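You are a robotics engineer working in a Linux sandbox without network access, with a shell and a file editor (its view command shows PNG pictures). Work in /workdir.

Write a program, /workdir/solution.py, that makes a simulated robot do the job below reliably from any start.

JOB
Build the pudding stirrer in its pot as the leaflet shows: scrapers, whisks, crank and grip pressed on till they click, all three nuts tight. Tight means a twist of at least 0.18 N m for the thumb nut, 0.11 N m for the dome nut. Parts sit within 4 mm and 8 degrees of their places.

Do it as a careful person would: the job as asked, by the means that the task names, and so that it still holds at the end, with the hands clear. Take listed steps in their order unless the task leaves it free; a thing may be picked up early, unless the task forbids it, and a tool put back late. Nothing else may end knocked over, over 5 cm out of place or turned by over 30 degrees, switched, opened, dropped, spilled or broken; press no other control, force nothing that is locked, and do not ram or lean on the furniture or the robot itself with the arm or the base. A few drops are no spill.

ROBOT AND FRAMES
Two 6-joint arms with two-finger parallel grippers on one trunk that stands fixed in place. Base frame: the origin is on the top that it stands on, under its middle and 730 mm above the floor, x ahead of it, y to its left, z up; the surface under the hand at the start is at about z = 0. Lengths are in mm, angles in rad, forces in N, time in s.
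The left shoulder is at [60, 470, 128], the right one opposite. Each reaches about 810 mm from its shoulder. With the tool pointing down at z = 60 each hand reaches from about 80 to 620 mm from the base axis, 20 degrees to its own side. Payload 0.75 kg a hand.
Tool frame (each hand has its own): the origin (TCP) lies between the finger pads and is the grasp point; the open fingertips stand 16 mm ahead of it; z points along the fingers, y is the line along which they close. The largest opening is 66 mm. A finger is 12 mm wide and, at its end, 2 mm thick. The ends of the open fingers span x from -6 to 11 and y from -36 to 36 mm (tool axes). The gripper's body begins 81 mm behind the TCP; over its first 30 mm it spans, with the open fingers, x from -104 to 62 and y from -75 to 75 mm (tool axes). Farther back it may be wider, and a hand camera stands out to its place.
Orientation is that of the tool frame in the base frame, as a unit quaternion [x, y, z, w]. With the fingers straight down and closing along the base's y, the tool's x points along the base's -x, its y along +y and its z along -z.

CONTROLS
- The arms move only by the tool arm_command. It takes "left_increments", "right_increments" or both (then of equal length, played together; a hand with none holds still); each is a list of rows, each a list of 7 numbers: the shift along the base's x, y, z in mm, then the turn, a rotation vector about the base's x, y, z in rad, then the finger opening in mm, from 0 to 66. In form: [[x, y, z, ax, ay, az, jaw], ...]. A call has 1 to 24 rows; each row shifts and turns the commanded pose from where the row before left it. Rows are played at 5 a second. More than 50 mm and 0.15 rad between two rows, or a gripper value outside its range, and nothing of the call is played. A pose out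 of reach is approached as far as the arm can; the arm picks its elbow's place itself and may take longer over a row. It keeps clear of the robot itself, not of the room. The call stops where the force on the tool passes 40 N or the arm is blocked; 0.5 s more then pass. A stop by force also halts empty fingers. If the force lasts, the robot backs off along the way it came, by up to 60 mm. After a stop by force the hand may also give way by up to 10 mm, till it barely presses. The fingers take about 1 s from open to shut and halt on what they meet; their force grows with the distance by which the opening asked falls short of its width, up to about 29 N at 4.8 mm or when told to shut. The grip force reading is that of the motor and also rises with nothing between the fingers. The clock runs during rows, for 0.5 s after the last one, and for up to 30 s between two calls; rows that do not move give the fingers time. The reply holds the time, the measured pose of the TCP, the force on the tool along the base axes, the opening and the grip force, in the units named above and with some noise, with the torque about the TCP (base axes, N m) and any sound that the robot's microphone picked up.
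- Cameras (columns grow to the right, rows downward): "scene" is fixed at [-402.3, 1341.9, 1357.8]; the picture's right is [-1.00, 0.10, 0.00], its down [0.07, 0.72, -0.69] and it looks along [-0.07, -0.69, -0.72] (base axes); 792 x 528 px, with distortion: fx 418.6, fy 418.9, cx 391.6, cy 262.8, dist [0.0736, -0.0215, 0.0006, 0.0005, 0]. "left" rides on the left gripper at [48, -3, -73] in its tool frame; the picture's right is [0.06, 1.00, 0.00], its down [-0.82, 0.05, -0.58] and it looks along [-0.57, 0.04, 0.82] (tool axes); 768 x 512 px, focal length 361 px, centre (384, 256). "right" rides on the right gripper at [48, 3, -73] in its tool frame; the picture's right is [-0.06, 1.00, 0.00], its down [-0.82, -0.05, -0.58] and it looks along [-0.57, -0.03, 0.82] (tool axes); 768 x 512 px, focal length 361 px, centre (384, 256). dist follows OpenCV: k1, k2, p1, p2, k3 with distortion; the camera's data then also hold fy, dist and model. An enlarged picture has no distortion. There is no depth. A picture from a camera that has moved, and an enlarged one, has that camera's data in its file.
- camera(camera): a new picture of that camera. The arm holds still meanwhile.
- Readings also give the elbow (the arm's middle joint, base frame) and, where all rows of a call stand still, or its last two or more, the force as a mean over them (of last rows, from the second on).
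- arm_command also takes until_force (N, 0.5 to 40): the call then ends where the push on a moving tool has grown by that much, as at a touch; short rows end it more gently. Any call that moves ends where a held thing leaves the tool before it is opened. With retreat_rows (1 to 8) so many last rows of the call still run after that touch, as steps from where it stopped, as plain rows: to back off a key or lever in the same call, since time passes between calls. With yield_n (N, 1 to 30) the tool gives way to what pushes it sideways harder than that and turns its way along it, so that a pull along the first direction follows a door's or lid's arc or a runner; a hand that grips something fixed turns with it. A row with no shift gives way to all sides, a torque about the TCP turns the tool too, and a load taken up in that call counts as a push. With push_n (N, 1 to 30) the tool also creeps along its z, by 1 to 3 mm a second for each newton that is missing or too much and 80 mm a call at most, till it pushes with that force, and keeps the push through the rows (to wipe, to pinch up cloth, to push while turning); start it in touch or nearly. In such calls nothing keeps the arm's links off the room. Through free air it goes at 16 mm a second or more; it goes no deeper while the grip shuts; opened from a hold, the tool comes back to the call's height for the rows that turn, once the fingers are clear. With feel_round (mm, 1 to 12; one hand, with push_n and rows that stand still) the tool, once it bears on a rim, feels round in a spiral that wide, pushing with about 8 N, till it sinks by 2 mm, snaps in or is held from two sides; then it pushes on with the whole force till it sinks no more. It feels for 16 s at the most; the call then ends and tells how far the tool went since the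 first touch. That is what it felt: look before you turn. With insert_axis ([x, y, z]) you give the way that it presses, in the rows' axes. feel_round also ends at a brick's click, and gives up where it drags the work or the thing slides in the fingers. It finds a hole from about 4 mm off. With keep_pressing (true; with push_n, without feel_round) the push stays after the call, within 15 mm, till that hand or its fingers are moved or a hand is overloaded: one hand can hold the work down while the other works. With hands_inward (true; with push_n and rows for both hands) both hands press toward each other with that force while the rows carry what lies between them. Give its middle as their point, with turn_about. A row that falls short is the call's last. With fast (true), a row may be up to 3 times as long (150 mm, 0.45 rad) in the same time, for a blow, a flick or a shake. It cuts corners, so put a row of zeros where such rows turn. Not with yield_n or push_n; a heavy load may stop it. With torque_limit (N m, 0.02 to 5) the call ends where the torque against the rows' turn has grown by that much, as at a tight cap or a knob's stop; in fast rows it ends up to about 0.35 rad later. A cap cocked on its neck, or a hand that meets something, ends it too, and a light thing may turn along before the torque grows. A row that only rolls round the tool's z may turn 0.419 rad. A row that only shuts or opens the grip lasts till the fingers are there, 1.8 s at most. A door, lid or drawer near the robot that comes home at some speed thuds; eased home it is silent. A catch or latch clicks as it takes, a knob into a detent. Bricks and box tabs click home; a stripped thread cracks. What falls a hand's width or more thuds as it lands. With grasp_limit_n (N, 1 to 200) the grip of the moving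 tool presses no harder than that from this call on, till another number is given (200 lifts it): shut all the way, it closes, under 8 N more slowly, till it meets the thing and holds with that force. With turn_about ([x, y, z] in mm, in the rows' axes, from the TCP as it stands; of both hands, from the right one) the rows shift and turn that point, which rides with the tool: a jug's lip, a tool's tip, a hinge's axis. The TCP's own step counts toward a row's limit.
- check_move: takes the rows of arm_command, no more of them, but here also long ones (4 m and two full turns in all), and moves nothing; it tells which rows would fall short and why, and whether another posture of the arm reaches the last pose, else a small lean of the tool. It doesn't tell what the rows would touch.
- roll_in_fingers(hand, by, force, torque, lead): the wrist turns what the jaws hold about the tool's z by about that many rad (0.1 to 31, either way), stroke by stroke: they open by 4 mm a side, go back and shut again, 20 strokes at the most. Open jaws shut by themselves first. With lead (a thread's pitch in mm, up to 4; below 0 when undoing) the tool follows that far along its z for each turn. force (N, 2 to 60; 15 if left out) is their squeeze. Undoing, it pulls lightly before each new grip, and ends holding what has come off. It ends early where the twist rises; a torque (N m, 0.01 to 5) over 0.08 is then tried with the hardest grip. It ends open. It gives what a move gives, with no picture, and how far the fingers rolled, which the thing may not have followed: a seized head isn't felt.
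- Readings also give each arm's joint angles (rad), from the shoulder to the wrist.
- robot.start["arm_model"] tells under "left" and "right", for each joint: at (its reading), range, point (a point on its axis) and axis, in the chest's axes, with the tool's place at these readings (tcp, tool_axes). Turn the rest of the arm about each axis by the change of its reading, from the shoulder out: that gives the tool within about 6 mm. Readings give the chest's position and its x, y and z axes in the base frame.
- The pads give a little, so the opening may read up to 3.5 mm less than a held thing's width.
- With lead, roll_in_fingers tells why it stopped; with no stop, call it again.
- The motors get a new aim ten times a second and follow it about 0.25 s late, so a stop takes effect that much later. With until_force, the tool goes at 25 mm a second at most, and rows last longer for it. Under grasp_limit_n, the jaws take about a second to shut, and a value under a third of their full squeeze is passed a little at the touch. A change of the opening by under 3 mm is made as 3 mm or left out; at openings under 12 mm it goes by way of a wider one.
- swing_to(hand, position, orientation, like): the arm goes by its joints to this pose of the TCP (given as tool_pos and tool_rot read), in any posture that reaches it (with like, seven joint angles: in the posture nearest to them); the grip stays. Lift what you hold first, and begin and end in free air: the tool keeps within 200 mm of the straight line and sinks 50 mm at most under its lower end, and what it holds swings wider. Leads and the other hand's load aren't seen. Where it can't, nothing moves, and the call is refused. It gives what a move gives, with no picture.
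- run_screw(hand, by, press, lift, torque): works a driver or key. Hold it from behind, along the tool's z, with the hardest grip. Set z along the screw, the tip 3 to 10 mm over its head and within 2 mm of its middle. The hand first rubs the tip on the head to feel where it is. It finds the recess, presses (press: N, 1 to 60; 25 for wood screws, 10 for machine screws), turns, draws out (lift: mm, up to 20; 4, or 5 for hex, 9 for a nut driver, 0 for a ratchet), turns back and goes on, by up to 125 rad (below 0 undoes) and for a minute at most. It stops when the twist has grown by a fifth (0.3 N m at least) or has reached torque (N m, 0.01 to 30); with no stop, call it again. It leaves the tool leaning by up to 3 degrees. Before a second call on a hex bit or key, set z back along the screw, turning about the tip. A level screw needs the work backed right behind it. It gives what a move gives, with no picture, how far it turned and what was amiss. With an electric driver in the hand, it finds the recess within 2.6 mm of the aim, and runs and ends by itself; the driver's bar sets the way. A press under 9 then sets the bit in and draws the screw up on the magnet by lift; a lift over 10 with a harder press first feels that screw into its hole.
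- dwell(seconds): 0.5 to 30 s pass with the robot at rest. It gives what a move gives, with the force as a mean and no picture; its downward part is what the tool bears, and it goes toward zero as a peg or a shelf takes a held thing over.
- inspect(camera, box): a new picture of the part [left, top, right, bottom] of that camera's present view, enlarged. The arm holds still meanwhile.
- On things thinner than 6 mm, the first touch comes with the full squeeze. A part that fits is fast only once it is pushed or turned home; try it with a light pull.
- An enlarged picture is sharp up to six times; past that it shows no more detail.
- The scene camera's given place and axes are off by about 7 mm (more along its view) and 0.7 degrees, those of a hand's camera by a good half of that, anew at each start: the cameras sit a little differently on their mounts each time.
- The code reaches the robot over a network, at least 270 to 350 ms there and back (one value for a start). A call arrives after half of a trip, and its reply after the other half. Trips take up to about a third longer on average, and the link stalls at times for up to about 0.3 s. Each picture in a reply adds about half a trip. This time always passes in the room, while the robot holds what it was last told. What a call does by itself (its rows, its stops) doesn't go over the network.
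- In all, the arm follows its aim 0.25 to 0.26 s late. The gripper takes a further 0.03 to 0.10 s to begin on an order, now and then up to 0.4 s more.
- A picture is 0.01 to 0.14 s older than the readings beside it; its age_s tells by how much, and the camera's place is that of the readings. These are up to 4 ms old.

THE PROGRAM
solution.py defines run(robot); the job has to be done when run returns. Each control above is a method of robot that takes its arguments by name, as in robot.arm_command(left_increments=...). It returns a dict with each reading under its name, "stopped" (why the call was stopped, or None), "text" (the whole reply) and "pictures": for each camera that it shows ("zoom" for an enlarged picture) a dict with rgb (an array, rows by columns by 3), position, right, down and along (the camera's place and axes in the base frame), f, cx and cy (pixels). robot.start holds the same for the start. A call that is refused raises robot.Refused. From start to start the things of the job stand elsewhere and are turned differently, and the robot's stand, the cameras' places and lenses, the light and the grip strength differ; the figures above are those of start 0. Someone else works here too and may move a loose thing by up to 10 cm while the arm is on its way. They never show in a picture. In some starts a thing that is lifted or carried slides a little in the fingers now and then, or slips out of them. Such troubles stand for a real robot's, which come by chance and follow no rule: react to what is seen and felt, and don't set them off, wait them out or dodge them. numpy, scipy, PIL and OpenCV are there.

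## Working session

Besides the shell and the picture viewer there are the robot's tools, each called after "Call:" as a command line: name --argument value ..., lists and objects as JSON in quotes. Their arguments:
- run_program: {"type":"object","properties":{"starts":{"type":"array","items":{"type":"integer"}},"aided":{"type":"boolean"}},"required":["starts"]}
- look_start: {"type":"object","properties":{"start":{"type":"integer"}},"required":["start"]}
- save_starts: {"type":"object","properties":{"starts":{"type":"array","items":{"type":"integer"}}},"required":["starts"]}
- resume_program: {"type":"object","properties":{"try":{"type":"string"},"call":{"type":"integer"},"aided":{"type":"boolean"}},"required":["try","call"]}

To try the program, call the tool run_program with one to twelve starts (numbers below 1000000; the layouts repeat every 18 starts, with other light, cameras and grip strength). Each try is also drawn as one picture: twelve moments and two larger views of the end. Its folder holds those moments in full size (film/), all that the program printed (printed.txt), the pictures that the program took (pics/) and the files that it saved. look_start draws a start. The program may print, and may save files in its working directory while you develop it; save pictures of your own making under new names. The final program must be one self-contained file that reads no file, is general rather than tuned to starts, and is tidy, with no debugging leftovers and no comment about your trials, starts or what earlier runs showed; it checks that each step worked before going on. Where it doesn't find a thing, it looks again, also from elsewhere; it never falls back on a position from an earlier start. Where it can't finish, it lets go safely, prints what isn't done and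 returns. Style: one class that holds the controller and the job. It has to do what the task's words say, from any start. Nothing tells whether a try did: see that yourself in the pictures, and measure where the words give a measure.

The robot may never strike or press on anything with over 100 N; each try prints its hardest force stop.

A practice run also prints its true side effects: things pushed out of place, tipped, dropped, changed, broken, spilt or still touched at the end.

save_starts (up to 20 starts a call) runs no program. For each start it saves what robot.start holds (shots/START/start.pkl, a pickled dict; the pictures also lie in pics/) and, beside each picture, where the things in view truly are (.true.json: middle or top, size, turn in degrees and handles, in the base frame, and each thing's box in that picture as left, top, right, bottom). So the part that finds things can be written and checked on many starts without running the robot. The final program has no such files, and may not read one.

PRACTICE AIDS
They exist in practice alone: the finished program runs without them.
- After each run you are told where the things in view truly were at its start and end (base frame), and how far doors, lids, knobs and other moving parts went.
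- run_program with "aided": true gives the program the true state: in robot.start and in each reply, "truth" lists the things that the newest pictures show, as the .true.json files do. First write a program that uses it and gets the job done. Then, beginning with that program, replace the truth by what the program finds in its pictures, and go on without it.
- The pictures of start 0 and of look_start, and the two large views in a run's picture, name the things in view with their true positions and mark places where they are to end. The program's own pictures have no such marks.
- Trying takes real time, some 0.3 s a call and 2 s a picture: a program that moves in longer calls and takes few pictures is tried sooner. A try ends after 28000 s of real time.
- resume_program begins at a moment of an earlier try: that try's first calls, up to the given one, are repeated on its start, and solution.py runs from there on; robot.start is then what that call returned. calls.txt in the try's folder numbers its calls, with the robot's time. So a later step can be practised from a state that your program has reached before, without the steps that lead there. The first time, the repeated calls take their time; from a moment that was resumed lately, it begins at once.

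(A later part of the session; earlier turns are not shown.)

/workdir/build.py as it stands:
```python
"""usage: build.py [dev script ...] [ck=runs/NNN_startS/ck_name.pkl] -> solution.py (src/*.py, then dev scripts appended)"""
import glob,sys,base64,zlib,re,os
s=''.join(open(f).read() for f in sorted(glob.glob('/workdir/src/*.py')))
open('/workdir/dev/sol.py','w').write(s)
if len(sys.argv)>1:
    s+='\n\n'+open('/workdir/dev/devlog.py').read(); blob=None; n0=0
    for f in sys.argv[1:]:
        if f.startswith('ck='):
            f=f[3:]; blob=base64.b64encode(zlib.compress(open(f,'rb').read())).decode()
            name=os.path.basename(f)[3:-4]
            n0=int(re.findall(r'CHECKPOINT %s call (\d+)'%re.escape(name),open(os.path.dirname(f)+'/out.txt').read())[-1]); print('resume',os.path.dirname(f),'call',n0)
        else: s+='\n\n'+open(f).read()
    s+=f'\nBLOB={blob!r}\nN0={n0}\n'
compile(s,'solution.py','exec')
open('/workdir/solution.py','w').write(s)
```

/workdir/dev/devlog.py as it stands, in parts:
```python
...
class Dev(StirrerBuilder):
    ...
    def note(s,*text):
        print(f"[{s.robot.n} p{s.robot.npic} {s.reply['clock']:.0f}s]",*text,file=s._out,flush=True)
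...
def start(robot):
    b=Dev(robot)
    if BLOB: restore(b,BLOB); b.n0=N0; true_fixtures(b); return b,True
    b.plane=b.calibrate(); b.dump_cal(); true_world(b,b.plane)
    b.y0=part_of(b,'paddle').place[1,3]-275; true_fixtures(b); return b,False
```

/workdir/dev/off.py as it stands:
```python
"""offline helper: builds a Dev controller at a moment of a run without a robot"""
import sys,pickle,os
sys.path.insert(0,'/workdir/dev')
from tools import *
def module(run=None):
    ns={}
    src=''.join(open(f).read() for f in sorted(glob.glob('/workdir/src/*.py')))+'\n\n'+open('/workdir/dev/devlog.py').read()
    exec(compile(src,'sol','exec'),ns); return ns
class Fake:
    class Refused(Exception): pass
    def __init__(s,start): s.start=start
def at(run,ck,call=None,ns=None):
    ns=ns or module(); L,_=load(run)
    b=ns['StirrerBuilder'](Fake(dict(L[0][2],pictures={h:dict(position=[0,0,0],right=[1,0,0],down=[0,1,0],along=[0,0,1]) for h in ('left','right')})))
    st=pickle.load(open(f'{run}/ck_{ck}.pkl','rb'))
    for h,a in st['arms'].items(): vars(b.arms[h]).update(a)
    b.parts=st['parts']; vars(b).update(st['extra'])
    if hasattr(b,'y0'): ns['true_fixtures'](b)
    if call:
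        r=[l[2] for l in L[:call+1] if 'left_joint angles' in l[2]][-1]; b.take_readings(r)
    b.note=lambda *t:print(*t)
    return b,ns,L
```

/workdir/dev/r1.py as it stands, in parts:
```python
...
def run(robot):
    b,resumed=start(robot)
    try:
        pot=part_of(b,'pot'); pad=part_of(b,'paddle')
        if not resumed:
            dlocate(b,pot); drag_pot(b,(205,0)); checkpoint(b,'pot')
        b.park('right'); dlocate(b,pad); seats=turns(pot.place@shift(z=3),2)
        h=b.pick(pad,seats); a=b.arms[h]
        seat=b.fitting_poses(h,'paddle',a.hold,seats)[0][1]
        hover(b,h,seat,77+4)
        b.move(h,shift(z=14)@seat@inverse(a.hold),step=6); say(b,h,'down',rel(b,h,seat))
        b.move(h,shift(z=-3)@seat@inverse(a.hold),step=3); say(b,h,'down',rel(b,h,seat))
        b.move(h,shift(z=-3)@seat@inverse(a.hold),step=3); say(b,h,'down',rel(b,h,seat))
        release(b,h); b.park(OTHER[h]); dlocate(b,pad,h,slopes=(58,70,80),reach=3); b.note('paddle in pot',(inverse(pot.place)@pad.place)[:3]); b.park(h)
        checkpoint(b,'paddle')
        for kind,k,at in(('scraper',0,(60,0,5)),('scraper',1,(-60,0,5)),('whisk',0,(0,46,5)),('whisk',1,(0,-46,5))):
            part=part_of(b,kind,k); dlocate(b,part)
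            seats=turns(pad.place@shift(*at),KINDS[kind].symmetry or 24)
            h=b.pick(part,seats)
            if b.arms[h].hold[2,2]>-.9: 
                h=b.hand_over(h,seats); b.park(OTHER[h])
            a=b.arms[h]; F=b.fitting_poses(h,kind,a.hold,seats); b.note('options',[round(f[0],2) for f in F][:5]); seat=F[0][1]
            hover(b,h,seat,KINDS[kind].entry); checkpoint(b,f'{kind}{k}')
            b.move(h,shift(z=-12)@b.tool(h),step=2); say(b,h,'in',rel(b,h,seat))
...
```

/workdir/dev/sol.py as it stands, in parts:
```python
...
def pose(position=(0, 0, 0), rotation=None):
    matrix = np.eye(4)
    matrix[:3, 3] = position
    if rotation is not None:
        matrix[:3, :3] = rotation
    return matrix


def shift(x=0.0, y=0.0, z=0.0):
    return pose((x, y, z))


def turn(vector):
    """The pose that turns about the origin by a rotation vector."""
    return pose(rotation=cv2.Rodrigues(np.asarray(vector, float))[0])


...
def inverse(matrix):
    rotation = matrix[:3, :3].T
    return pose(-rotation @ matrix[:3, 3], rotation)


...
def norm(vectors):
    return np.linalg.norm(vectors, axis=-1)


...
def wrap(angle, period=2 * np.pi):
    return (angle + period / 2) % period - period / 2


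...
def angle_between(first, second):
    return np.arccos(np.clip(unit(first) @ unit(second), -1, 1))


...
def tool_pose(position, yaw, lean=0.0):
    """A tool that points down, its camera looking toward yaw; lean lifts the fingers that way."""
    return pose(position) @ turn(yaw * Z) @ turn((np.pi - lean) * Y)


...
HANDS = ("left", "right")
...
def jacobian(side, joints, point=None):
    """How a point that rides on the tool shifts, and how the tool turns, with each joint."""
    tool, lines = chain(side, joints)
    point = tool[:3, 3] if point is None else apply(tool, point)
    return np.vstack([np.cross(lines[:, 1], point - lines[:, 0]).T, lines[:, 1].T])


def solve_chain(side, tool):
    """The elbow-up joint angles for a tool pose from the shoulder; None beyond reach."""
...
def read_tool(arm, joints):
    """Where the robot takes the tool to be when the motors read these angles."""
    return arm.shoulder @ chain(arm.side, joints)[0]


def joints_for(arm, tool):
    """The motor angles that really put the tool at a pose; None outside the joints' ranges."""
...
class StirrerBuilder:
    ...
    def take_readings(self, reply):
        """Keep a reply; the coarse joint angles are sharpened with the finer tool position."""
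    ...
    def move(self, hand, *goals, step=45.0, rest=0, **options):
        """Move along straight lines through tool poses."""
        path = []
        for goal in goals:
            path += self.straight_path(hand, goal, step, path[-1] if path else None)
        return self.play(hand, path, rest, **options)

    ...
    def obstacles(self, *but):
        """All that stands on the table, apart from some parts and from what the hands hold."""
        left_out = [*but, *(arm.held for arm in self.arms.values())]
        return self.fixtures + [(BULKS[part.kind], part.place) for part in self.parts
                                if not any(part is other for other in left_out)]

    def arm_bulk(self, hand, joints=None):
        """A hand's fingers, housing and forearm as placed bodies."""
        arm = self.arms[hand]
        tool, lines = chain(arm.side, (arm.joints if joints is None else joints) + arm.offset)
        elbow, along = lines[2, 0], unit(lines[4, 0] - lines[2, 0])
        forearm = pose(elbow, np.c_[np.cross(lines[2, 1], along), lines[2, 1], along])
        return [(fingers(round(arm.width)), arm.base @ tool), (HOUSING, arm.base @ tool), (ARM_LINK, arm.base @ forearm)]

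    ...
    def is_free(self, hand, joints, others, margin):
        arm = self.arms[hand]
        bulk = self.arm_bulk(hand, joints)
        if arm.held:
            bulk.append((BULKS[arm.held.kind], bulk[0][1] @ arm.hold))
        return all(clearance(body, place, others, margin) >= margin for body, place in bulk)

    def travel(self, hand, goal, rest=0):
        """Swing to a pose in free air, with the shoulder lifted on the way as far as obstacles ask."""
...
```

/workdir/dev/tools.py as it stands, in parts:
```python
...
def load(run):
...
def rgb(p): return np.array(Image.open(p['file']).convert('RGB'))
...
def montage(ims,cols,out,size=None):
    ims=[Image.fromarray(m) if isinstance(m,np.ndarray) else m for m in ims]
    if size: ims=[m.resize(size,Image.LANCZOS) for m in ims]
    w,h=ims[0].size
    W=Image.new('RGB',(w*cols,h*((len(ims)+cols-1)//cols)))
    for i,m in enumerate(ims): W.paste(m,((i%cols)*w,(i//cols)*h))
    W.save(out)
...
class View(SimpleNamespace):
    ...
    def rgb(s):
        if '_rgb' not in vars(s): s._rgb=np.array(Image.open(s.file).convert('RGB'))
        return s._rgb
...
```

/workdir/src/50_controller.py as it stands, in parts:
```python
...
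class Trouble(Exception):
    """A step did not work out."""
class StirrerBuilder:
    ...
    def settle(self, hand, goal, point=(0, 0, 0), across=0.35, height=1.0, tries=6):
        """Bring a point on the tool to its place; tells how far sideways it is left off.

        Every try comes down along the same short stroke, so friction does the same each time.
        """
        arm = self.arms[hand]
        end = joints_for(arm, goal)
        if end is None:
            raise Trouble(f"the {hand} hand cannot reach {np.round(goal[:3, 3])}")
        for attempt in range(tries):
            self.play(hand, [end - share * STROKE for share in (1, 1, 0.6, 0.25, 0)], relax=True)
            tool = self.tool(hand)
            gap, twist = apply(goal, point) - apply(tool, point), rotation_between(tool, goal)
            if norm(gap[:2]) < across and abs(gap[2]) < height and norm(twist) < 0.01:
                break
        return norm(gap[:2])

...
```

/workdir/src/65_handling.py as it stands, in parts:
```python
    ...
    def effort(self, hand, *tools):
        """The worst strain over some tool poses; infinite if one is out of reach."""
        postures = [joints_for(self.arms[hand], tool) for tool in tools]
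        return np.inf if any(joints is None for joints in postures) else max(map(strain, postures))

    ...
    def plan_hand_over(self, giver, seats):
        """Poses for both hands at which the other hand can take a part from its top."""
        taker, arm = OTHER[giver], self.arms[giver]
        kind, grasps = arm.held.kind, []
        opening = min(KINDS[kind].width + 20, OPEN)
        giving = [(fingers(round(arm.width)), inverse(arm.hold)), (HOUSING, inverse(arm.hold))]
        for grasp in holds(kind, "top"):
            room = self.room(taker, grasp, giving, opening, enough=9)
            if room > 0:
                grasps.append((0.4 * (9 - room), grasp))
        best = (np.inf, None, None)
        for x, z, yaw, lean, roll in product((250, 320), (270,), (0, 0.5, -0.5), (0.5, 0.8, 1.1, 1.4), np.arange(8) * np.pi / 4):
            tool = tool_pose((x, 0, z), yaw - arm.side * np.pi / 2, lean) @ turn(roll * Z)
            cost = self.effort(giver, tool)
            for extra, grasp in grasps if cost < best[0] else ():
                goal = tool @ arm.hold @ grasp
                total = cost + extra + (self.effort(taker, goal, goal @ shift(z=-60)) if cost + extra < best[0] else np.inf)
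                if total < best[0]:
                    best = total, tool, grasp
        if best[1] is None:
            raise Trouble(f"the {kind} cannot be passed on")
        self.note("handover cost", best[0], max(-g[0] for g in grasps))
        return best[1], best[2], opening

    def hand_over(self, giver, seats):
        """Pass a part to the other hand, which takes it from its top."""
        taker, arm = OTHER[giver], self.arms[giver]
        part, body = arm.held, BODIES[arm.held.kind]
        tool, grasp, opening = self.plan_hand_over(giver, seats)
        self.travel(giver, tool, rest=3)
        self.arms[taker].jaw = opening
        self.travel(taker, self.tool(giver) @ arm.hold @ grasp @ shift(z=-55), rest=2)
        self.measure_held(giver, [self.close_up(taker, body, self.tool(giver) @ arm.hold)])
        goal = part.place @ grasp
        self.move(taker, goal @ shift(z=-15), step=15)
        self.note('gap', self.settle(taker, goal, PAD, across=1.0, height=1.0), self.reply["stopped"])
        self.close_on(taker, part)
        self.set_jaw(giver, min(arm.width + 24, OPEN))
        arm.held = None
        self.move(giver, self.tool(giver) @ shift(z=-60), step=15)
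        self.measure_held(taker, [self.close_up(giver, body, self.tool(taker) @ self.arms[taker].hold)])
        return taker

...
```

```bash
cd /workdir && python3 - <<'E'
s=open('src/50_controller.py').read()
s=s.replace("""            if norm(gap[:2]) < across and abs(gap[2]) < height and norm(twist) < 0.01:
                break
""","""            if norm(gap[:2]) < across and abs(gap[2]) < height and norm(twist) < 0.015:
                break
            arm.lead = arm.lead + max(1 - 1 / (attempt + 1), 0.0) * (end - arm.joints)
""")
open('src/50_controller.py','w').write(s)
s=open('src/65_handling.py').read()
old=s[s.index("        best = (np.inf, None, None)\n        for x, z, yaw"):s.index("    def hand_over(")]
new='''        found, others = [], self.obstacles()
        for x, yaw, lean, roll in product((280, 350), (0, 0.5, -0.5), (0.5, 0.8, 1.1, 1.4), np.arange(8) * np.pi / 4):
            tool = tool_pose((x, 0, 280), yaw - arm.side * np.pi / 2, lean) @ turn(roll * Z)
            cost = self.effort(giver, tool, tool @ shift(z=-60))
            for extra, grasp in grasps if cost < 3 else ():
                goal = tool @ arm.hold @ grasp
                lean = angle_between(goal[:3, 2], -Z)
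                if lean < 1.6:
                    found.append((cost + extra + 0.3 * lean + self.effort(taker, goal, goal @ shift(z=-60)), tool, grasp))
        for cost, tool, grasp in sorted(found, key=lambda item: item[0])[:40]:
            ready = joints_for(self.arms[taker], tool @ arm.hold @ grasp @ shift(z=-55))
            if cost < np.inf and self.is_free(giver, joints_for(arm, tool), others, 30) and self.is_free(
                    taker, ready, others + self.arm_bulk(giver, joints_for(arm, tool)), 20):
                self.note("handover cost", cost, max(-g[0] for g in grasps))
                return tool, grasp, opening
        raise Trouble(f"the {kind} cannot be passed on")

'''
s=s.replace(old,new)
open('src/65_handling.py','w').write(s)
s=open('dev/r1.py').read()
a=s.index("        if not resumed:"); z=s.index("        for kind,k,at in")
s=s[:a]+s[z:]
open('dev/r2.py','w').write(s)
E
python3 build.py dev/r2.py ck=runs/016_start4/ck_paddle.pkl; sed -n 120,123p runs/016_start4/calls.txt
```

```text
resume runs/016_start4 call 122
120 275.1 s arm_command
121 275.4 s inspect
122 279.9 s arm_command
123 282.1 s arm_command
```

Call:
resume_program --try "016_start4" --call 122 --aided true

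```text
start 4: the program ran to its end; ended at 401 s after 60 calls; force stops 0; side effects: st scraper1 is still touched; picture: runs/017_start4/film.png
truly, at the start (base frame, mm): stirring pot middle [365.0, 15.0, 52.0], turned -90.0 degrees; stirrer paddle middle [435.0, 290.0, 71.0], turned -45.0 degrees; half lid middle [418.0, -277.0, 22.0], turned 1.0 degrees; half lid middle [409.0, -420.0, 22.0], turned -36.0 degrees; wooden bridge middle [363.0, -194.0, 24.0], turned 1.0 degrees; shaft bush middle [283.0, -473.0, 11.0], turned 106.0 degrees; pot scraper middle [257.0, 437.0, 17.0], turned -4.0 degrees; whisk cage middle [290.0, 349.0, 27.0], turned 33.0 degrees; thumb nut middle [330.0, 230.0, 17.0], turned -90.0 degrees; pot scraper middle [210.0, 171.0, 14.0], turned 178.0 degrees; whisk cage middle [314.0, 475.0, 17.0], turned 62.0 degrees; thumb nut middle [151.0, 200.0, 7.0], turned -124.0 degrees; stirrer crank middle [294.0, -292.0, 27.0], turned -89.0 degrees; dome nut middle [173.0, -413.0, 10.0], turned -164.0 degrees; wooden grip middle [115.0, -254.0, 12.0], turned -160.0 degrees; bridge board middle [364.0, -294.0, 9.0], turned -89.0 degrees
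truly, at the end (base frame, mm): stirring pot middle [205.0, -3.0, 52.0], turned -89.0 degrees; stirrer paddle middle [205.0, -5.0, 66.0], turned -90.0 degrees; half lid middle [418.0, -277.0, 22.0], turned 1.0 degrees; half lid middle [409.0, -420.0, 22.0], turned -36.0 degrees; wooden bridge middle [363.0, -194.0, 24.0], turned 1.0 degrees; shaft bush middle [283.0, -473.0, 11.0], turned 106.0 degrees; pot scraper middle [205.0, -65.0, 39.0], turned -89.0 degrees; whisk cage middle [309.0, 347.0, 27.0], turned -7.0 degrees; thumb nut middle [330.0, 230.0, 17.0], turned -90.0 degrees; pot scraper middle [214.0, 175.0, 61.0], turned 179.0 degrees; whisk cage middle [312.0, 480.0, 16.0], turned 161.0 degrees; thumb nut middle [151.0, 200.0, 7.0], turned -124.0 degrees; stirrer crank middle [294.0, -292.0, 27.0], turned -89.0 degrees; dome nut middle [173.0, -413.0, 10.0], turned -164.0 degrees; wooden grip middle [115.0, -254.0, 12.0], turned -160.0 degrees; paddle board middle [365.0, 310.0, 5.0], turned -90.0 degrees
```

```bash
cd /workdir && cat $(ls -d runs/* | tail -1)/out.txt
```

```text
[7 p3 295s] locate scraper [0, 1, 2] [254.29 440.31  13.96] [-0.07 -1.    0.  ] yaw -4.2 score [0.55 0.49]
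[14 p4 307s] held scraper [3] score 0.60 moved [-0.13  0.67  0.93] turned [3.42 1.6  0.17] w 30.6
[14 p4 307s] handover cost 0.2850269119239386 -0.0
[19 p6 319s] held scraper [5, 4] score 0.70 moved [ 0.63 -0.69 -0.85] turned [ 6.3  -0.77  0.14] w 30.6
[26 p6 333s] gap 0.37646667974443176 None
[31 p8 337s] held scraper [7, 6] score 0.75 moved [-0.61  1.32 -0.27] turned [-1.08 -0.3   0.12] w 12.2
[32 p8 343s] options [np.float64(1.61)]
[34 p9 347s] held scraper [8] score 0.76 moved [ 0.29 -0.23  0.16] turned [ 0.13 -0.31  0.08] w 12.2
[40 p9 360s] hover gap 0.47 tcp [202.85 -58.01  83.21] F [-0.2  1.   2.7] w 12.2 gf 33.2 stop None ["right joints allow a turn about the tool's z of: [3.316, -2.793]"]
[40 p9 360s] CHECKPOINT scraper0 call 162
[41 p9 361s] in [-0.13 -0.2  20.25] tcp [202.89 -57.58  77.5 ] F [-0.4 -1.6 16.1] w 12.2 gf 32.8 stop None ["right joints allow a turn about the tool's z of: [3.316, -2.793]"]
[42 p9 364s] push 8 [-0.4  -0.15 20.21] tcp [202.93 -57.37  77.46] F [-0.3 -3.5 13.3] w 12.2 gf 33.5 stop None ["right joints allow a turn about the tool's z of: [3.316, -2.793]"]
[43 p9 366s] push 20 [-1.42 -0.82  8.22] tcp [202.14 -56.31  65.47] F [0.1 0.4 8.6] w 12.2 gf 32.9 stop None ["right joints allow a turn about the tool's z of: [3.316, -2.793]"]
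[44 p9 369s] push 28 [-2.57 -0.25  6.44] tcp [202.41 -55.8   63.75] F [ -4.2 -10.1  27.3] w 12.2 gf 33.2 stop None ["right joints allow a turn about the tool's z of: [3.316, -2.793]"]
[54 p12 391s] locate scraper [9, 10, 11] [207.11 173.52  11.8 ] [0.04 0.96 0.28] yaw 179.0 score [0.62 0.54]
[60 p13 401s] held scraper [12] score 0.81 moved [0.22 0.72 0.14] turned [1.18 0.12 0.3 ] w 29.5
[60 p13 401s] Traceback (most recent call last):
  File "solution.py", line 1158, in run
    h=b.hand_over(h,seats); b.park(OTHER[h])
  File "solution.py", line 1028, in hand_over
    tool, grasp, opening = self.plan_hand_over(giver, seats)
                           ~~~~~~~~~~~~~~~~~~~^^^^^^^^^^^^^^
  File "solution.py", line 1022, in plan_hand_over
    raise Trouble(f"the {kind} cannot be passed on")
<run_path>.Trouble: the scraper cannot be passed on
```

```bash
cd /workdir/dev && cat > t14.py <<'E'
from off import *
import sys
L,P=load('/workdir/runs/017_start4')
for i in (41,42,43,44,45): print(i,L[i][0],{k:v for k,v in L[i][1].items() if 'incr' not in k},[l for l in L[i][2]['text'].split('\n') if not l.startswith(('left_','chest','truth','right_joint','right_elbow'))], [k for k in L[i][2] if not k.startswith(('left','right'))])
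for i,l in enumerate(L):
    t=[ (t['centre'],t['yaw']) for t in l[2].get('truth') or [] if t['name']=='whisk cage']
    if t and l[0]!='arm_command': print(i,t)
montage([rgb(p) for p in P[:12]],4,'/workdir/pics/m.png',(480,320))
E
python3 t14.py
```

```text
41 arm_command {} ['clock: 361.4', 'right_tool_pos: [208.8, -52.3, 81.9]', 'right_tool_rot: [0.708, -0.705, 0.042, -0.033]', 'right_wrist_force: [-0.4, -1.6, 16.1]', 'right_ft_torque: [-0.56, 0.25, -0.02]', 'right_width: 12.2', 'right_gripper_force: 32.8', "right joints allow a turn about the tool's z of: [3.316, -2.793]"] ['stopped', 'text', 'clock', 'chest position', 'chest axes', 'truth', 'pictures']
42 arm_command {'push_n': 8} ['clock: 363.8', 'right_tool_pos: [208.8, -52.1, 81.9]', 'right_tool_rot: [0.708, -0.705, 0.042, -0.033]', 'right_wrist_force: [-0.3, -3.5, 13.3]', 'right_mean force: [-0.84, -2.58, 10.62]', 'right_ft_torque: [-0.45, 0.15, -0.05]', 'right_width: 12.2', 'right_gripper_force: 33.5', "right joints allow a turn about the tool's z of: [3.316, -2.793]"] ['stopped', 'text', 'clock', 'chest position', 'chest axes', 'truth', 'pictures']
43 arm_command {'push_n': 20} ['clock: 366.2', 'right_tool_pos: [207.7, -50.8, 69.8]', 'right_tool_rot: [0.709, -0.703, 0.041, -0.033]', 'right_wrist_force: [0.1, 0.4, 8.6]', 'right_mean force: [-1.62, -3.04, 18.31]', 'right_ft_torque: [-0.13, 0.13, -0.03]', 'right_width: 12.2', 'right_gripper_force: 32.9', "right joints allow a turn about the tool's z of: [3.316, -2.793]"] ['stopped', 'text', 'clock', 'chest position', 'chest axes', 'truth', 'pictures']
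44 arm_command {'push_n': 28} ['clock: 368.6', 'right_tool_pos: [207.7, -50.2, 68.2]', 'right_tool_rot: [0.709, -0.703, 0.037, -0.039]', 'right_wrist_force: [-4.2, -10.1, 27.3]', 'right_mean force: [-3.58, -7.42, 26.02]', 'right_ft_torque: [-0.39, 0.4, -0.11]', 'right_width: 12.2', 'right_gripper_force: 33.2', "right joints allow a turn about the tool's z of: [3.316, -2.793]"] ['stopped', 'text', 'clock', 'chest position', 'chest axes', 'truth', 'pictures']
45 arm_command {} ['clock: 369.8', 'right_tool_pos: [209.5, -51.2, 51.7]', 'right_tool_rot: [0.709, -0.703, 0.041, -0.032]', 'right_wrist_force: [-0.3, 0.6, 3.0]', 'right_mean force: [-1.42, -1.84, 9.48]', 'right_ft_torque: [-0.14, 0.1, -0.06]', 'right_width: 22.3', 'right_gripper_force: 0.1', "right joints allow a turn about the tool's z of: [3.316, -2.793]"] ['stopped', 'text', 'clock', 'chest position', 'chest axes', 'truth', 'pictures']
0 [([309.0, 347.0, 27.0], -7.0), ([314.0, 475.0, 17.0], 62.0)]
2 [([309.0, 347.0, 27.0], -7.0), ([314.0, 475.0, 17.0], 62.0)]
4 [([309.0, 347.0, 27.0], -7.0), ([314.0, 475.0, 17.0], 62.0)]
7 [([309.0, 347.0, 27.0], -7.0), ([314.0, 475.0, 17.0], 62.0)]
14 [([309.0, 347.0, 27.0], -7.0), ([312.0, 480.0, 16.0], 161.0)]
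18 [([309.0, 347.0, 27.0], -7.0), ([312.0, 480.0, 16.0], 161.0)]
19 [([309.0, 347.0, 27.0], -7.0), ([312.0, 480.0, 16.0], 161.0)]
30 [([309.0, 347.0, 27.0], -7.0), ([312.0, 480.0, 16.0], 161.0)]
31 [([309.0, 347.0, 27.0], -7.0), ([312.0, 480.0, 16.0], 161.0)]
34 [([309.0, 347.0, 27.0], -7.0), ([312.0, 480.0, 16.0], 161.0)]
50 [([309.0, 347.0, 27.0], -7.0), ([312.0, 480.0, 16.0], 161.0)]
52 [([309.0, 347.0, 27.0], -7.0), ([312.0, 480.0, 16.0], 161.0)]
54 [([309.0, 347.0, 27.0], -7.0), ([312.0, 480.0, 16.0], 161.0)]
60 [([309.0, 347.0, 27.0], -7.0), ([312.0, 480.0, 16.0], 161.0)]
```

View /workdir/pics/m.png

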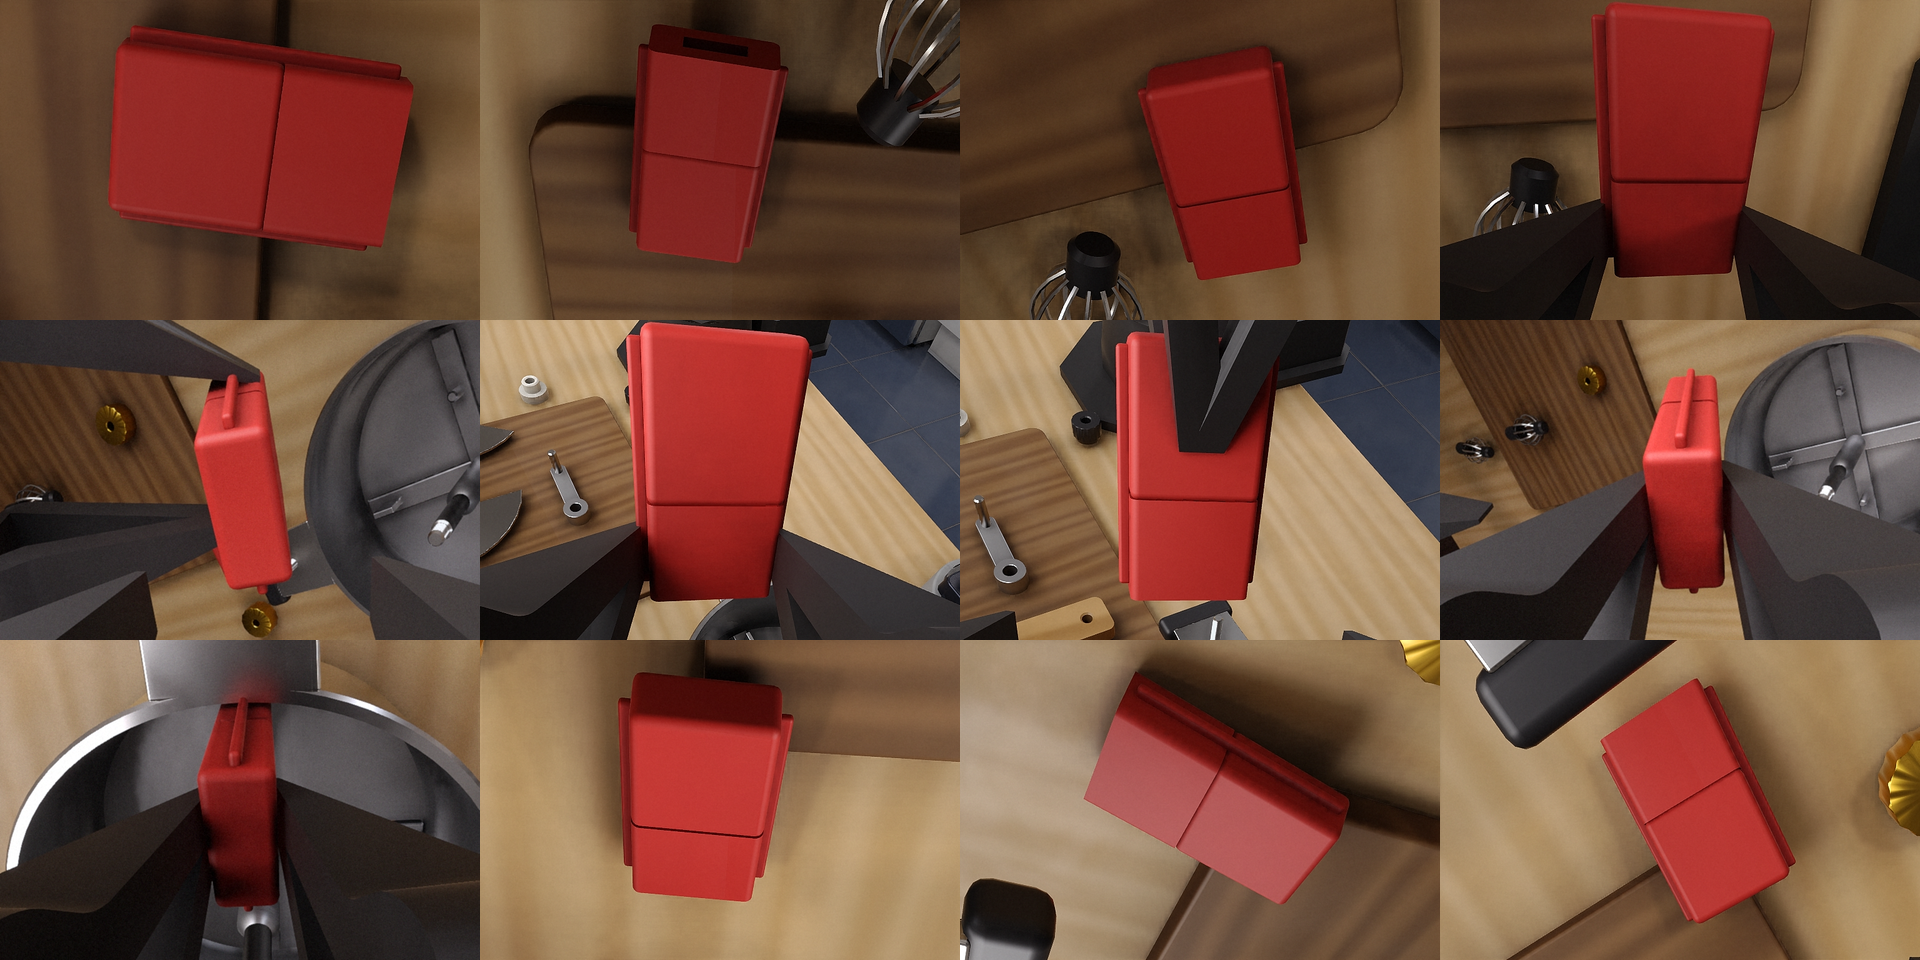

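```bash
cd /workdir/dev && cat > t15.py <<'E'
from off import *
import matplotlib
E
cat > t15.py <<'E'
from off import *
b,ns,L=at('/workdir/runs/014_start4','pot'); globals().update(ns)
L=L[:78]+load('/workdir/runs/016_start4')[0][1:46]+load('/workdir/runs/017_start4')[0][1:42]
b.take_readings(L[0][2]); C={h:read_tool(a,a.joints) for h,a in b.arms.items()}
D={h:[] for h in HANDS}
for i,(n,kw,r,tag) in enumerate(L):
    if n!='arm_command': continue
    b.take_readings(r)
    for h,a in b.arms.items():
        if h+'_increments' not in kw: continue
        for row in kw[h+'_increments']: C[h]=pose(C[h][:3,3]+row[:3],turn(row[3:6])[:3,:3]@C[h][:3,:3])
        q=solve_chain(a.side,inverse(a.shoulder)@C[h]); J=jacobian(a.side,a.joints)
        tau=J.T@np.r_[a.force/1000,r[h+'_ft_torque']]
        D[h].append(np.r_[i,wrap(q-a.joints)*1000,tau])
for h in HANDS:
    d=np.array(D[h]); print(h,len(d))
    for j in range(6):
        A=np.c_[d[:,1+j]/1000,np.ones(len(d))]; c=np.linalg.lstsq(A,-d[:,7+j],rcond=None)[0]
        print(j,'K %.1f c %.2f'%tuple(c),'resid %.3f'%np.std(A@c+d[:,7+j]),'lead mean %.1f sd %.1f max %.1f'%(d[:,1+j].mean(),d[:,1+j].std(),abs(d[:,1+j]).max()))
print(np.array(D['right'])[-14:])
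E
python3 t15.py
```

```text
left 75
0 K 9.7 c 0.36 resid 0.692 lead mean -26.3 sd 23.5 max 89.6
1 K 0.3 c 0.16 resid 1.133 lead mean -27.8 sd 55.8 max 130.4
2 K 4.4 c 0.14 resid 1.597 lead mean 41.4 sd 75.9 max 173.2
3 K 1.3 c 0.10 resid 0.282 lead mean -18.5 sd 28.6 max 72.2
4 K -3.7 c -0.11 resid 1.126 lead mean -50.0 sd 59.4 max 123.1
5 K 0.1 c 0.02 resid 0.037 lead mean -132.1 sd 80.1 max 256.5
right 38
0 K 3.5 c -0.03 resid 0.454 lead mean 6.2 sd 5.8 max 22.9
1 K 31.2 c 0.83 resid 1.178 lead mean -7.4 sd 15.3 max 46.9
2 K -7.7 c 0.71 resid 1.464 lead mean 21.6 sd 18.4 max 61.0
3 K 2.2 c 0.05 resid 0.207 lead mean -14.0 sd 11.2 max 39.5
4 K 11.4 c 0.25 resid 1.047 lead mean -22.8 sd 20.0 max 54.0
5 K -0.9 c 0.01 resid 0.038 lead mean 12.6 sd 14.4 max 50.0
[[144.     0.72 -23.36  53.36  -6.03 -53.95  11.01  -0.12  -1.3   -1.13  -0.16  -0.22  -0.01]
 [145.     5.86 -15.07  44.42 -11.35 -53.55  15.74  -0.02  -1.87  -1.29  -0.13  -0.05  -0.  ]
 [146.     0.57 -21.37  50.36 -10.08 -52.02  13.47   0.08  -1.38  -1.36  -0.14  -0.39  -0.03]
 [147.     3.7  -16.52  39.3  -10.36 -45.87  11.27  -0.06  -1.13  -1.03  -0.17  -0.2   -0.05]
 [148.     5.52 -20.69  45.37 -14.34 -51.37  10.97   0.49  -1.48  -1.     0.05  -0.03   0.01]
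 [149.     3.53 -21.45  45.46  -7.52 -51.48   9.62  -0.36  -1.27  -0.47  -0.09   0.23   0.02]
 [155.     5.4   14.86  -2.03 -15.48  -4.77  14.59   0.05  -1.21  -1.05  -0.08  -0.1   -0.01]
 [157.     8.32   8.52   3.79 -19.59 -15.33  17.19  -0.3   -0.68  -0.28  -0.22   0.26  -0.05]
 [158.     8.35   5.39   5.55 -16.9  -11.68  21.2    0.28  -0.8   -0.4   -0.03   0.2   -0.05]
 [159.     6.82   6.86   3.47 -14.65  -9.9   12.98  -0.02  -1.26  -1.2   -0.17  -0.12  -0.02]
 [160.     6.23   0.95  13.72 -16.84 -15.14  13.5    0.33  -0.94  -0.86  -0.02  -0.07  -0.03]
 [161.     8.53   9.55   3.22 -18.56 -12.61  16.33   0.41  -1.06  -0.57   0.03   0.19  -0.04]
 [162.     9.41   7.77   3.48 -20.37 -11.9   18.09   0.26  -1.    -0.81  -0.07   0.04  -0.06]
 [163.     9.33  16.08  12.86 -20.84 -26.23  18.76  -0.09  -6.45  -3.45  -0.24   0.89  -0.04]]
```

```bash
cd /workdir/dev && cat > t16.py <<'E'
from off import *
b,ns,L=at('/workdir/runs/014_start4','pot'); globals().update(ns)
for i in (58,60,62):
    n,kw,r,tag=L[i]; b.take_readings(r); print(i,r['stopped'],r['clock'],[l for l in r['text'].split('\n') if not l.startswith(('right_','chest','truth'))],b.arms['left'].joints); print(np.array(kw['left_increments']))
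E
python3 t16.py
```

```text
58 None 136.0 ['clock: 136.0', 'left_tool_pos: [185.7, 3.3, 253.6]', 'left_tool_rot: [0.042, 0.943, 0.016, 0.329]', 'left_wrist_force: [-1.2, 11.3, -4.8]', 'left_mean force: [-0.1, 10.43, -4.1]', 'left_ft_torque: [-0.18, 0.09, -0.14]', 'left_width: 66.1', 'left_gripper_force: 0.1', 'left_joint angles: [1.567, 0.387, 0.0, 1.094, -0.67, 1.641, 1.421]', 'left_elbow: [61.0, 301.9, 383.2]', "left joints allow a turn about the tool's z of: [4.363, -1.571]"] [ 1.57  0.39  1.09 -0.67  1.64  1.42]
[[ -3.67 -11.48   2.18   0.03   0.04   0.05  66.  ]
 [ -5.06 -10.88  -1.58   0.04   0.03   0.06  66.  ]
 [ -5.13 -10.76  -1.33   0.04   0.03   0.06  66.  ]
 [ -5.25 -10.72  -1.03   0.03   0.02   0.07  66.  ]
 [ -5.46 -10.73  -0.68   0.03   0.01   0.07  66.  ]
 [ -5.75 -10.77  -0.29   0.03   0.     0.07  66.  ]
 [ -6.14 -10.84   0.13   0.02  -0.01   0.08  66.  ]
 [ -6.64 -10.92   0.57   0.02  -0.02   0.08  66.  ]
 [ -7.25 -10.98   1.02   0.01  -0.02   0.08  66.  ]
 [ -7.97 -11.     1.48   0.    -0.03   0.09  66.  ]
 [ -8.8  -10.96   1.93  -0.01  -0.04   0.09  66.  ]
 [ -9.73 -10.84   2.37  -0.02  -0.04   0.09  66.  ]
 [-10.75 -10.63   2.79  -0.03  -0.05   0.09  66.  ]
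 [-11.85 -10.31   3.17  -0.04  -0.05   0.09  66.  ]
 [-13.01  -9.85   3.52  -0.05  -0.05   0.09  66.  ]
 [-14.21  -9.26   3.82  -0.06  -0.05   0.08  66.  ]
 [  0.     0.     0.     0.     0.     0.    66.  ]
 [  0.     0.     0.     0.     0.     0.    66.  ]]
60 None 141.6 ['clock: 141.6', 'left_tool_pos: [459.9, 135.9, 239.8]', 'left_tool_rot: [0.837, 0.491, -0.231, 0.074]', 'left_wrist_force: [0.0, 0.1, -0.2]', 'left_ft_torque: [0.22, 0.08, -0.02]', 'left_width: 66.1', 'left_gripper_force: 0.0', 'left_joint angles: [0.518, 0.876, 0.0, 0.201, 0.562, 2.101, -1.283]', 'left_elbow: [293.1, 337.0, 273.9]', 'left hand out of reach, approached as far as the arm can: row 21 (row 21: the arm is stretched; short by 5.0 mm and 0.035 rad)', "left joints allow a turn about the tool's z of: [1.745, -4.363]"] [ 0.52  0.88  0.2   0.56  2.1  -1.28]
[[15.77  3.73 -6.47  0.08  0.07 -0.06 66.  ]
 [13.87  3.36 -5.37  0.07  0.06 -0.06 66.  ]
 [13.58  3.54 -4.86  0.06  0.07 -0.07 66.  ]
 [13.34  3.72 -4.33  0.05  0.07 -0.07 66.  ]
 [13.16  3.9  -3.79  0.04  0.07 -0.08 66.  ]
 [13.02  4.1  -3.23  0.03  0.07 -0.08 66.  ]
 [12.93  4.32 -2.67  0.02  0.07 -0.09 66.  ]
 [12.87  4.57 -2.1   0.01  0.07 -0.09 66.  ]
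 [12.84  4.86 -1.52 -0.    0.06 -0.09 66.  ]
 [12.84  5.19 -0.95 -0.01  0.06 -0.09 66.  ]
 [12.86  5.57 -0.38 -0.02  0.05 -0.1  66.  ]
 [12.88  6.01  0.18 -0.03  0.05 -0.1  66.  ]
 [12.9   6.49  0.74 -0.04  0.04 -0.1  66.  ]
 [12.91  7.04  1.28 -0.04  0.04 -0.1  66.  ]
 [12.91  7.64  1.8  -0.05  0.03 -0.1  66.  ]
 [12.87  8.29  2.31 -0.06  0.02 -0.1  66.  ]
 [12.79  8.99  2.8  -0.06  0.01 -0.1  66.  ]
 [12.67  9.74  3.26 -0.07  0.01 -0.1  66.  ]
 [12.49 10.54  3.69 -0.08 -0.   -0.1  66.  ]
 [12.25 11.37  4.09 -0.08 -0.01 -0.1  66.  ]
 [11.95 12.23  4.47 -0.08 -0.02 -0.1  66.  ]
 [11.57 13.11  4.81 -0.09 -0.03 -0.09 66.  ]
 [ 0.    0.    0.    0.    0.    0.   66.  ]
 [ 0.    0.    0.    0.    0.    0.   66.  ]]
62 None 145.0 ['clock: 145.0', 'left_tool_pos: [274.0, 6.2, 128.2]', 'left_tool_rot: [0.743, 0.668, 0.035, 0.016]', 'left_wrist_force: [6.7, -13.1, 1.1]', 'left_ft_torque: [0.15, 0.15, -0.04]', 'left_width: 30.1', 'left_gripper_force: 0.1', 'left_joint angles: [1.168, 0.562, 0.0, 1.086, -0.077, 1.489, -0.503]', 'left_elbow: [142.1, 276.9, 350.1]', "left joints allow a turn about the tool's z of: [2.443, -3.491]"] [ 1.17  0.56  1.09 -0.08  1.49 -0.5 ]
[[-15.13 -24.03  -1.56   0.06  -0.01   0.07  30.  ]
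 [-14.12 -21.   -11.28   0.06  -0.     0.06  30.  ]
 [-15.83 -18.64 -11.76   0.06  -0.01   0.06  30.  ]
 [-17.27 -16.21 -12.03   0.06  -0.02   0.05  30.  ]
 [-18.44 -13.77 -12.09   0.05  -0.03   0.04  30.  ]
 [-19.35 -11.38 -11.96   0.05  -0.04   0.04  30.  ]
 [-20.02  -9.08 -11.67   0.04  -0.04   0.03  30.  ]
 [-20.48  -6.92 -11.26   0.03  -0.05   0.03  30.  ]
 [-20.77  -4.91 -10.75   0.03  -0.05   0.02  30.  ]
 [-20.93  -3.08 -10.18   0.02  -0.06   0.01  30.  ]]
```

```bash
cd /workdir && cat > dev/r3.py <<'E'
def run(robot):
    b,resumed=start(robot)
    try:
        h='right'; a=b.arms[h]; a.jaw=0
        for at in ((230,-150),(200,-330)):
            b.travel(h,tool_pose((*at,70),-1.2)); b.move(h,tool_pose((*at,20),-1.2),step=10)
            def row(*r):
                b.take_readings(b.robot.arm_command(right_increments=[[*r,0]]+[[0]*7]*3))
            b.robot.tag='id%d'%at[0]
            for k in range(4): row(0,0,-5,0,0,0)
            for ax,amp in enumerate((6,6,4,.03,.03,.06)):
                for sg in (1,-1,-1,1):
                    r=[0.]*6; r[ax]=sg*amp; row(*r)
            for k in range(6): row(0,0,5,0,0,0)
            b.robot.tag=''
            b.move(h,tool_pose((*at,90),-1.2),step=10)
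    except Exception: b.note(traceback.format_exc())
E
python3 build.py dev/r3.py ck=runs/016_start4/ck_paddle.pkl
```

```text
resume runs/016_start4 call 122
```

Call:
resume_program --try "016_start4" --call 122 --aided true

```text
start 4: the program ran to its end; ended at 401 s after 74 calls; force stops 4, the hardest at 46 N; side effects: none; picture: runs/018_start4/film.png
truly, at the start (base frame, mm): stirring pot middle [365.0, 15.0, 52.0], turned -90.0 degrees; stirrer paddle middle [435.0, 290.0, 71.0], turned -45.0 degrees; half lid middle [418.0, -277.0, 22.0], turned 1.0 degrees; half lid middle [409.0, -420.0, 22.0], turned -36.0 degrees; wooden bridge middle [363.0, -194.0, 24.0], turned 1.0 degrees; shaft bush middle [283.0, -473.0, 11.0], turned 106.0 degrees; pot scraper middle [257.0, 437.0, 17.0], turned -4.0 degrees; whisk cage middle [290.0, 349.0, 27.0], turned 33.0 degrees; thumb nut middle [330.0, 230.0, 17.0], turned -90.0 degrees; pot scraper middle [210.0, 171.0, 14.0], turned 178.0 degrees; whisk cage middle [314.0, 475.0, 17.0], turned 62.0 degrees; thumb nut middle [151.0, 200.0, 7.0], turned -124.0 degrees; stirrer crank middle [294.0, -292.0, 27.0], turned -89.0 degrees; dome nut middle [173.0, -413.0, 10.0], turned -164.0 degrees; wooden grip middle [115.0, -254.0, 12.0], turned -160.0 degrees; bridge board middle [364.0, -294.0, 9.0], turned -89.0 degrees
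truly, at the end (base frame, mm): stirring pot middle [205.0, -2.0, 52.0], turned -89.0 degrees; stirrer paddle middle [204.0, -4.0, 66.0], turned -89.0 degrees; half lid middle [418.0, -277.0, 22.0], turned 1.0 degrees; half lid middle [409.0, -420.0, 22.0], turned -36.0 degrees; wooden bridge middle [363.0, -194.0, 24.0], turned 1.0 degrees; shaft bush middle [283.0, -473.0, 11.0], turned 106.0 degrees; pot scraper middle [257.0, 437.0, 17.0], turned -4.0 degrees; whisk cage middle [309.0, 347.0, 27.0], turned -7.0 degrees; thumb nut middle [330.0, 230.0, 17.0], turned -90.0 degrees; pot scraper middle [210.0, 171.0, 14.0], turned 178.0 degrees; whisk cage middle [314.0, 475.0, 17.0], turned 62.0 degrees; thumb nut middle [151.0, 200.0, 7.0], turned -124.0 degrees; stirrer crank middle [294.0, -292.0, 27.0], turned -89.0 degrees; dome nut middle [173.0, -413.0, 10.0], turned -164.0 degrees; wooden grip middle [115.0, -254.0, 12.0], turned -160.0 degrees; bridge board middle [364.0, -294.0, 9.0], turned -89.0 degrees
```

```bash
cd /workdir/dev && cat > t17.py <<'E'
from off import *
b,ns,L=at('/workdir/runs/016_start4','paddle'); globals().update(ns)
L=load(sorted(glob.glob('/workdir/runs/*'))[-1])[0]; h='right'; a=b.arms[h]
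for T in ('id230','id200'):
  D=[];C=None
  for i,(n,kw,r,tag) in enumerate(L):
    if tag!=T: continue
    b.take_readings(r)
    if C is None: C=read_tool(a,a.joints)
    else:
        for row in kw[h+'_increments']: C=pose(C[:3,3]+row[:3],turn(row[3:6])[:3,:3]@C[:3,:3])
    q=solve_chain(a.side,inverse(a.shoulder)@C); J=jacobian(a.side,a.joints)
    tau=J.T@np.r_[a.force/1000,r[h+'_ft_torque']]
    D.append(np.r_[i,wrap(q-a.joints)*1000,tau,a.force,r['right_mean force'],b.tool(h)[:3,3]])
    if r['stopped']: print(i,r['stopped'])
  d=np.array(D)
  for j in range(6):
        A=np.c_[d[:,1+j]/1000,np.ones(len(d))]; c=np.linalg.lstsq(A,-d[:,7+j],rcond=None)[0]
        print(j,'K %.1f c %.2f'%tuple(c),'resid %.3f'%np.std(A@c+d[:,7+j]),'lead mean %.1f sd %.1f max %.1f'%(d[:,1+j].mean(),d[:,1+j].std(),abs(d[:,1+j]).max()))
  if T=='id230': print(d[:,1:].round(1))
E
python3 t17.py
```

```text
6 stopped in row 3 (right hand): the force on the tool passed its limit at 46 N (the readings are from after the stop); the commanded pose is now the measured one
0 K 40.7 c 0.01 resid 0.271 lead mean 3.7 sd 3.8 max 17.5
1 K -38.9 c 1.71 resid 2.257 lead mean 31.4 sd 10.8 max 47.3
2 K 228.9 c -1.31 resid 1.295 lead mean 4.9 sd 5.3 max 15.0
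3 K -15.0 c 0.03 resid 0.094 lead mean 0.3 sd 2.3 max 4.7
4 K -59.1 c -1.22 resid 0.789 lead mean -16.6 sd 5.9 max 30.7
5 K -0.8 c 0.04 resid 0.055 lead mean 24.4 sd 6.9 max 38.0
[[   0.     0.     0.     0.     0.     0.    -0.2   -2.6   -0.4    0.     0.8   -0.    -1.6   -4.5    8.    -1.8   -4.3    6.7  231.8 -154.3   38.4]
 [   0.4   11.1    3.3    0.2   -6.5    7.1   -0.3   -6.2   -1.7   -0.     1.2   -0.1   -2.9   -8.1   17.6   -3.6   -8.9   17.7  232.5 -153.7   38.2]
 [   1.2   23.9    3.9    0.2   -8.1   18.2   -0.3  -10.3   -2.7    0.     2.    -0.2   -5.7  -13.7   29.4   -5.5  -13.8   29.2  233.5 -153.    38. ]
 [   2.4   35.7    5.5    1.   -12.7   28.9    0.1   -1.    -1.    -0.    -0.5   -0.1    0.5    0.5    1.5   -6.9  -15.7   35.2  234.6 -152.6   37.7]
 [  -2.8   41.7   -1.7   -2.   -13.5   22.6   -0.2    0.5    2.3   -0.     1.3   -0.    -2.6   -5.8    0.2   -3.1   -5.     0.6  237.5 -153.5   38.2]
 [   8.    34.5    7.3   -2.7  -13.9   27.7   -0.4   -1.4   -2.    -0.1   -0.6    0.     2.7    2.7    3.2    2.4    2.     2.7  236.1 -153.    37.7]
 [  17.5   28.5   10.5    0.4  -15.2   25.6   -0.7   -0.5   -2.3   -0.2   -1.1    0.     4.6    4.8    0.3    5.     4.5    0.7  233.7 -154.6   36.2]
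 [   3.4   35.5    0.1    0.7  -13.4   22.2   -0.1    0.8    1.1   -0.     0.3   -0.    -0.6   -1.9   -1.9   -0.1   -1.6   -1.8  233.9 -154.7   36.3]
 [  10.9   47.1   -9.1    1.3  -18.8   34.9   -1.     0.5    4.3   -0.2    2.2   -0.1   -3.7  -12.8    0.5   -3.8  -11.4    1.   234.9 -153.2   38.4]
 [   3.6   34.2   10.1    0.9  -21.5   29.4   -0.2   -0.9   -1.9   -0.2   -0.7   -0.     2.6    3.4    1.9    2.1    3.4    3.1  234.9 -153.    38.3]
 [   3.5   26.7    8.5   -1.6  -18.3   26.8    0.2   -0.3   -2.7   -0.1   -1.4   -0.     3.5    7.4   -0.6    3.8    7.3   -1.7  234.2 -159.3   35. ]
 [   5.8   40.9   -3.6   -1.1  -11.4   28.2   -0.1    0.7    2.3    0.     1.    -0.    -2.6   -5.4   -1.2   -1.6   -4.2   -1.2  234.1 -155.4   37.3]
 [   4.9   33.2    0.8   -0.3  -12.4   26.2   -0.3    0.9    1.6   -0.1    0.5   -0.    -0.9   -3.3   -2.3   -1.2   -3.2   -2.2  234.1 -154.6   39.6]
 [   4.    40.9    5.5   -1.3  -19.    28.     0.1   -0.2    0.4    0.     0.4   -0.    -1.    -1.1    1.3    0.2   -0.6    1.2  234.5 -153.4   39.6]
 [   3.8   47.3   10.    -2.7  -24.1   28.    -0.3   -3.1   -1.1   -0.     0.6    0.    -0.9   -3.4    9.2   -0.4   -2.2    7.9  235.  -152.2   39. ]
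 [   3.8   39.     5.7   -1.2  -15.    26.1   -0.5    0.1    0.9   -0.2    0.4   -0.    -0.2   -3.2   -0.2   -0.8   -2.5   -0.2  234.7 -152.8   39. ]
 [   0.1   30.7   15.     0.8  -24.8   29.     0.1   -1.4   -2.2    0.    -0.8   -0.     1.7    3.8    3.1    1.6    2.7    3.8  234.7 -151.5   38.3]
 [   4.1   42.9   -0.7   -1.8  -11.8   22.1   -0.7    0.2    2.1   -0.1    1.1    0.    -1.5   -6.7    0.5   -2.4   -5.9    0.1  234.1 -154.    38.8]
 [   5.    41.7   -2.    -0.4  -10.6   28.9   -0.1    0.2    2.     0.1    1.    -0.    -2.6   -5.6    0.4   -2.3   -5.7    0.   233.9 -154.6   37.9]
 [   2.3   30.9   12.9   -0.8  -30.7   38.     0.2   -1.8   -1.3    0.    -0.1   -0.1   -0.1    0.1    4.8    0.5    0.2    3.9  233.8 -153.6   37.7]
 [  -0.9   37.3    1.1    3.6  -13.5   23.5    0.2    0.6    1.1   -0.     0.4   -0.1   -1.3   -1.9   -1.2   -1.4   -1.4   -0.6  233.1 -153.    37.7]
 [   6.1   31.1   13.     0.9  -24.    30.9   -0.1   -1.    -1.4    0.    -0.4    0.     1.5    2.     2.3    1.8    1.7    2.5  235.9 -153.2   37.8]
 [  10.7   32.1    8.1   -4.1  -17.7   32.    -0.3   -1.    -2.9   -0.2   -1.3    0.     4.2    5.9    1.4    3.9    5.     1.1  236.5 -154.8   36.4]
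 [   2.4   38.1   -1.7    4.3  -12.1   23.5   -0.     0.6    1.3    0.     0.4   -0.    -1.4   -2.9   -1.4   -1.    -3.1   -2.4  234.  -154.9   36.8]
 [   7.4   34.8    3.9   -2.9  -19.1   21.2   -0.1    0.6    0.4    0.1    0.1    0.1    0.1   -0.2   -1.4    0.6   -0.4   -1.   234.9 -154.9   36.9]
 [   4.9   38.1    0.8   -2.6  -17.3   29.1   -0.2    0.3    1.2    0.     0.7    0.    -1.1   -3.     0.    -1.3   -3.5   -1.3  233.8 -154.9   37.4]
 [   2.4   40.8    2.4   -1.6  -14.8   23.6   -0.8    0.3    2.1   -0.1    1.1    0.1   -1.3   -6.4    0.    -2.4   -6.     0.   233.6 -153.4   38.8]
 [   0.6   37.5    7.9    0.7  -23.8   17.3   -0.1    0.3    1.6    0.2    1.     0.1   -2.3   -4.     0.5   -1.4   -3.6    0.4  233.5 -153.3   38.9]
 [   0.4   27.8    8.9    1.9  -20.7   19.6   -0.2    1.     1.7   -0.     0.5    0.    -1.1   -3.2   -2.4   -1.2   -2.6   -2.4  233.4 -153.3   40.6]
 [   1.2   17.8    9.9    3.3  -20.8   21.4    0.4    1.5    0.9    0.1   -0.3   -0.1   -0.5    0.7   -4.7    0.4    0.    -4.6  233.3 -153.9   42.3]
 [   2.    16.5    6.1    3.8  -18.9   22.4    0.3    1.4    0.5    0.1   -0.5   -0.     0.2    1.6   -4.6    0.4    0.8   -5.4  232.9 -155.    45.9]
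 [   1.9   16.6    8.     4.4  -20.8   21.7    0.2    1.5    0.7    0.1   -0.4   -0.    -0.1    1.    -4.8    0.4    0.6   -4.8  232.9 -154.7   51.4]
 [   1.9   15.3    8.7    4.7  -18.8   21.5    0.1    1.6    0.9    0.    -0.2   -0.     0.1    0.4   -4.9    0.6    0.5   -5.2  233.  -154.2   56.2]
 [   2.2   17.     6.8    3.7  -19.    22.4    0.1    1.6    0.5    0.    -0.6   -0.     0.8    1.9   -5.3    0.7    1.2   -4.8  232.4 -154.7   61.3]]
41 stopped in row 3 (right hand): the force on the tool passed its limit at 42 N (the readings are from after the stop); the commanded pose is now the measured oneTraceback (most recent call last):
  File "/workdir/dev/t17.py", line 14, in <module>
    D.append(np.r_[i,wrap(q-a.joints)*1000,tau,a.force,r['right_mean force'],b.tool(h)[:3,3]])
                                                       ~^^^^^^^^^^^^^^^^^^^^
KeyError: 'right_mean force'
```

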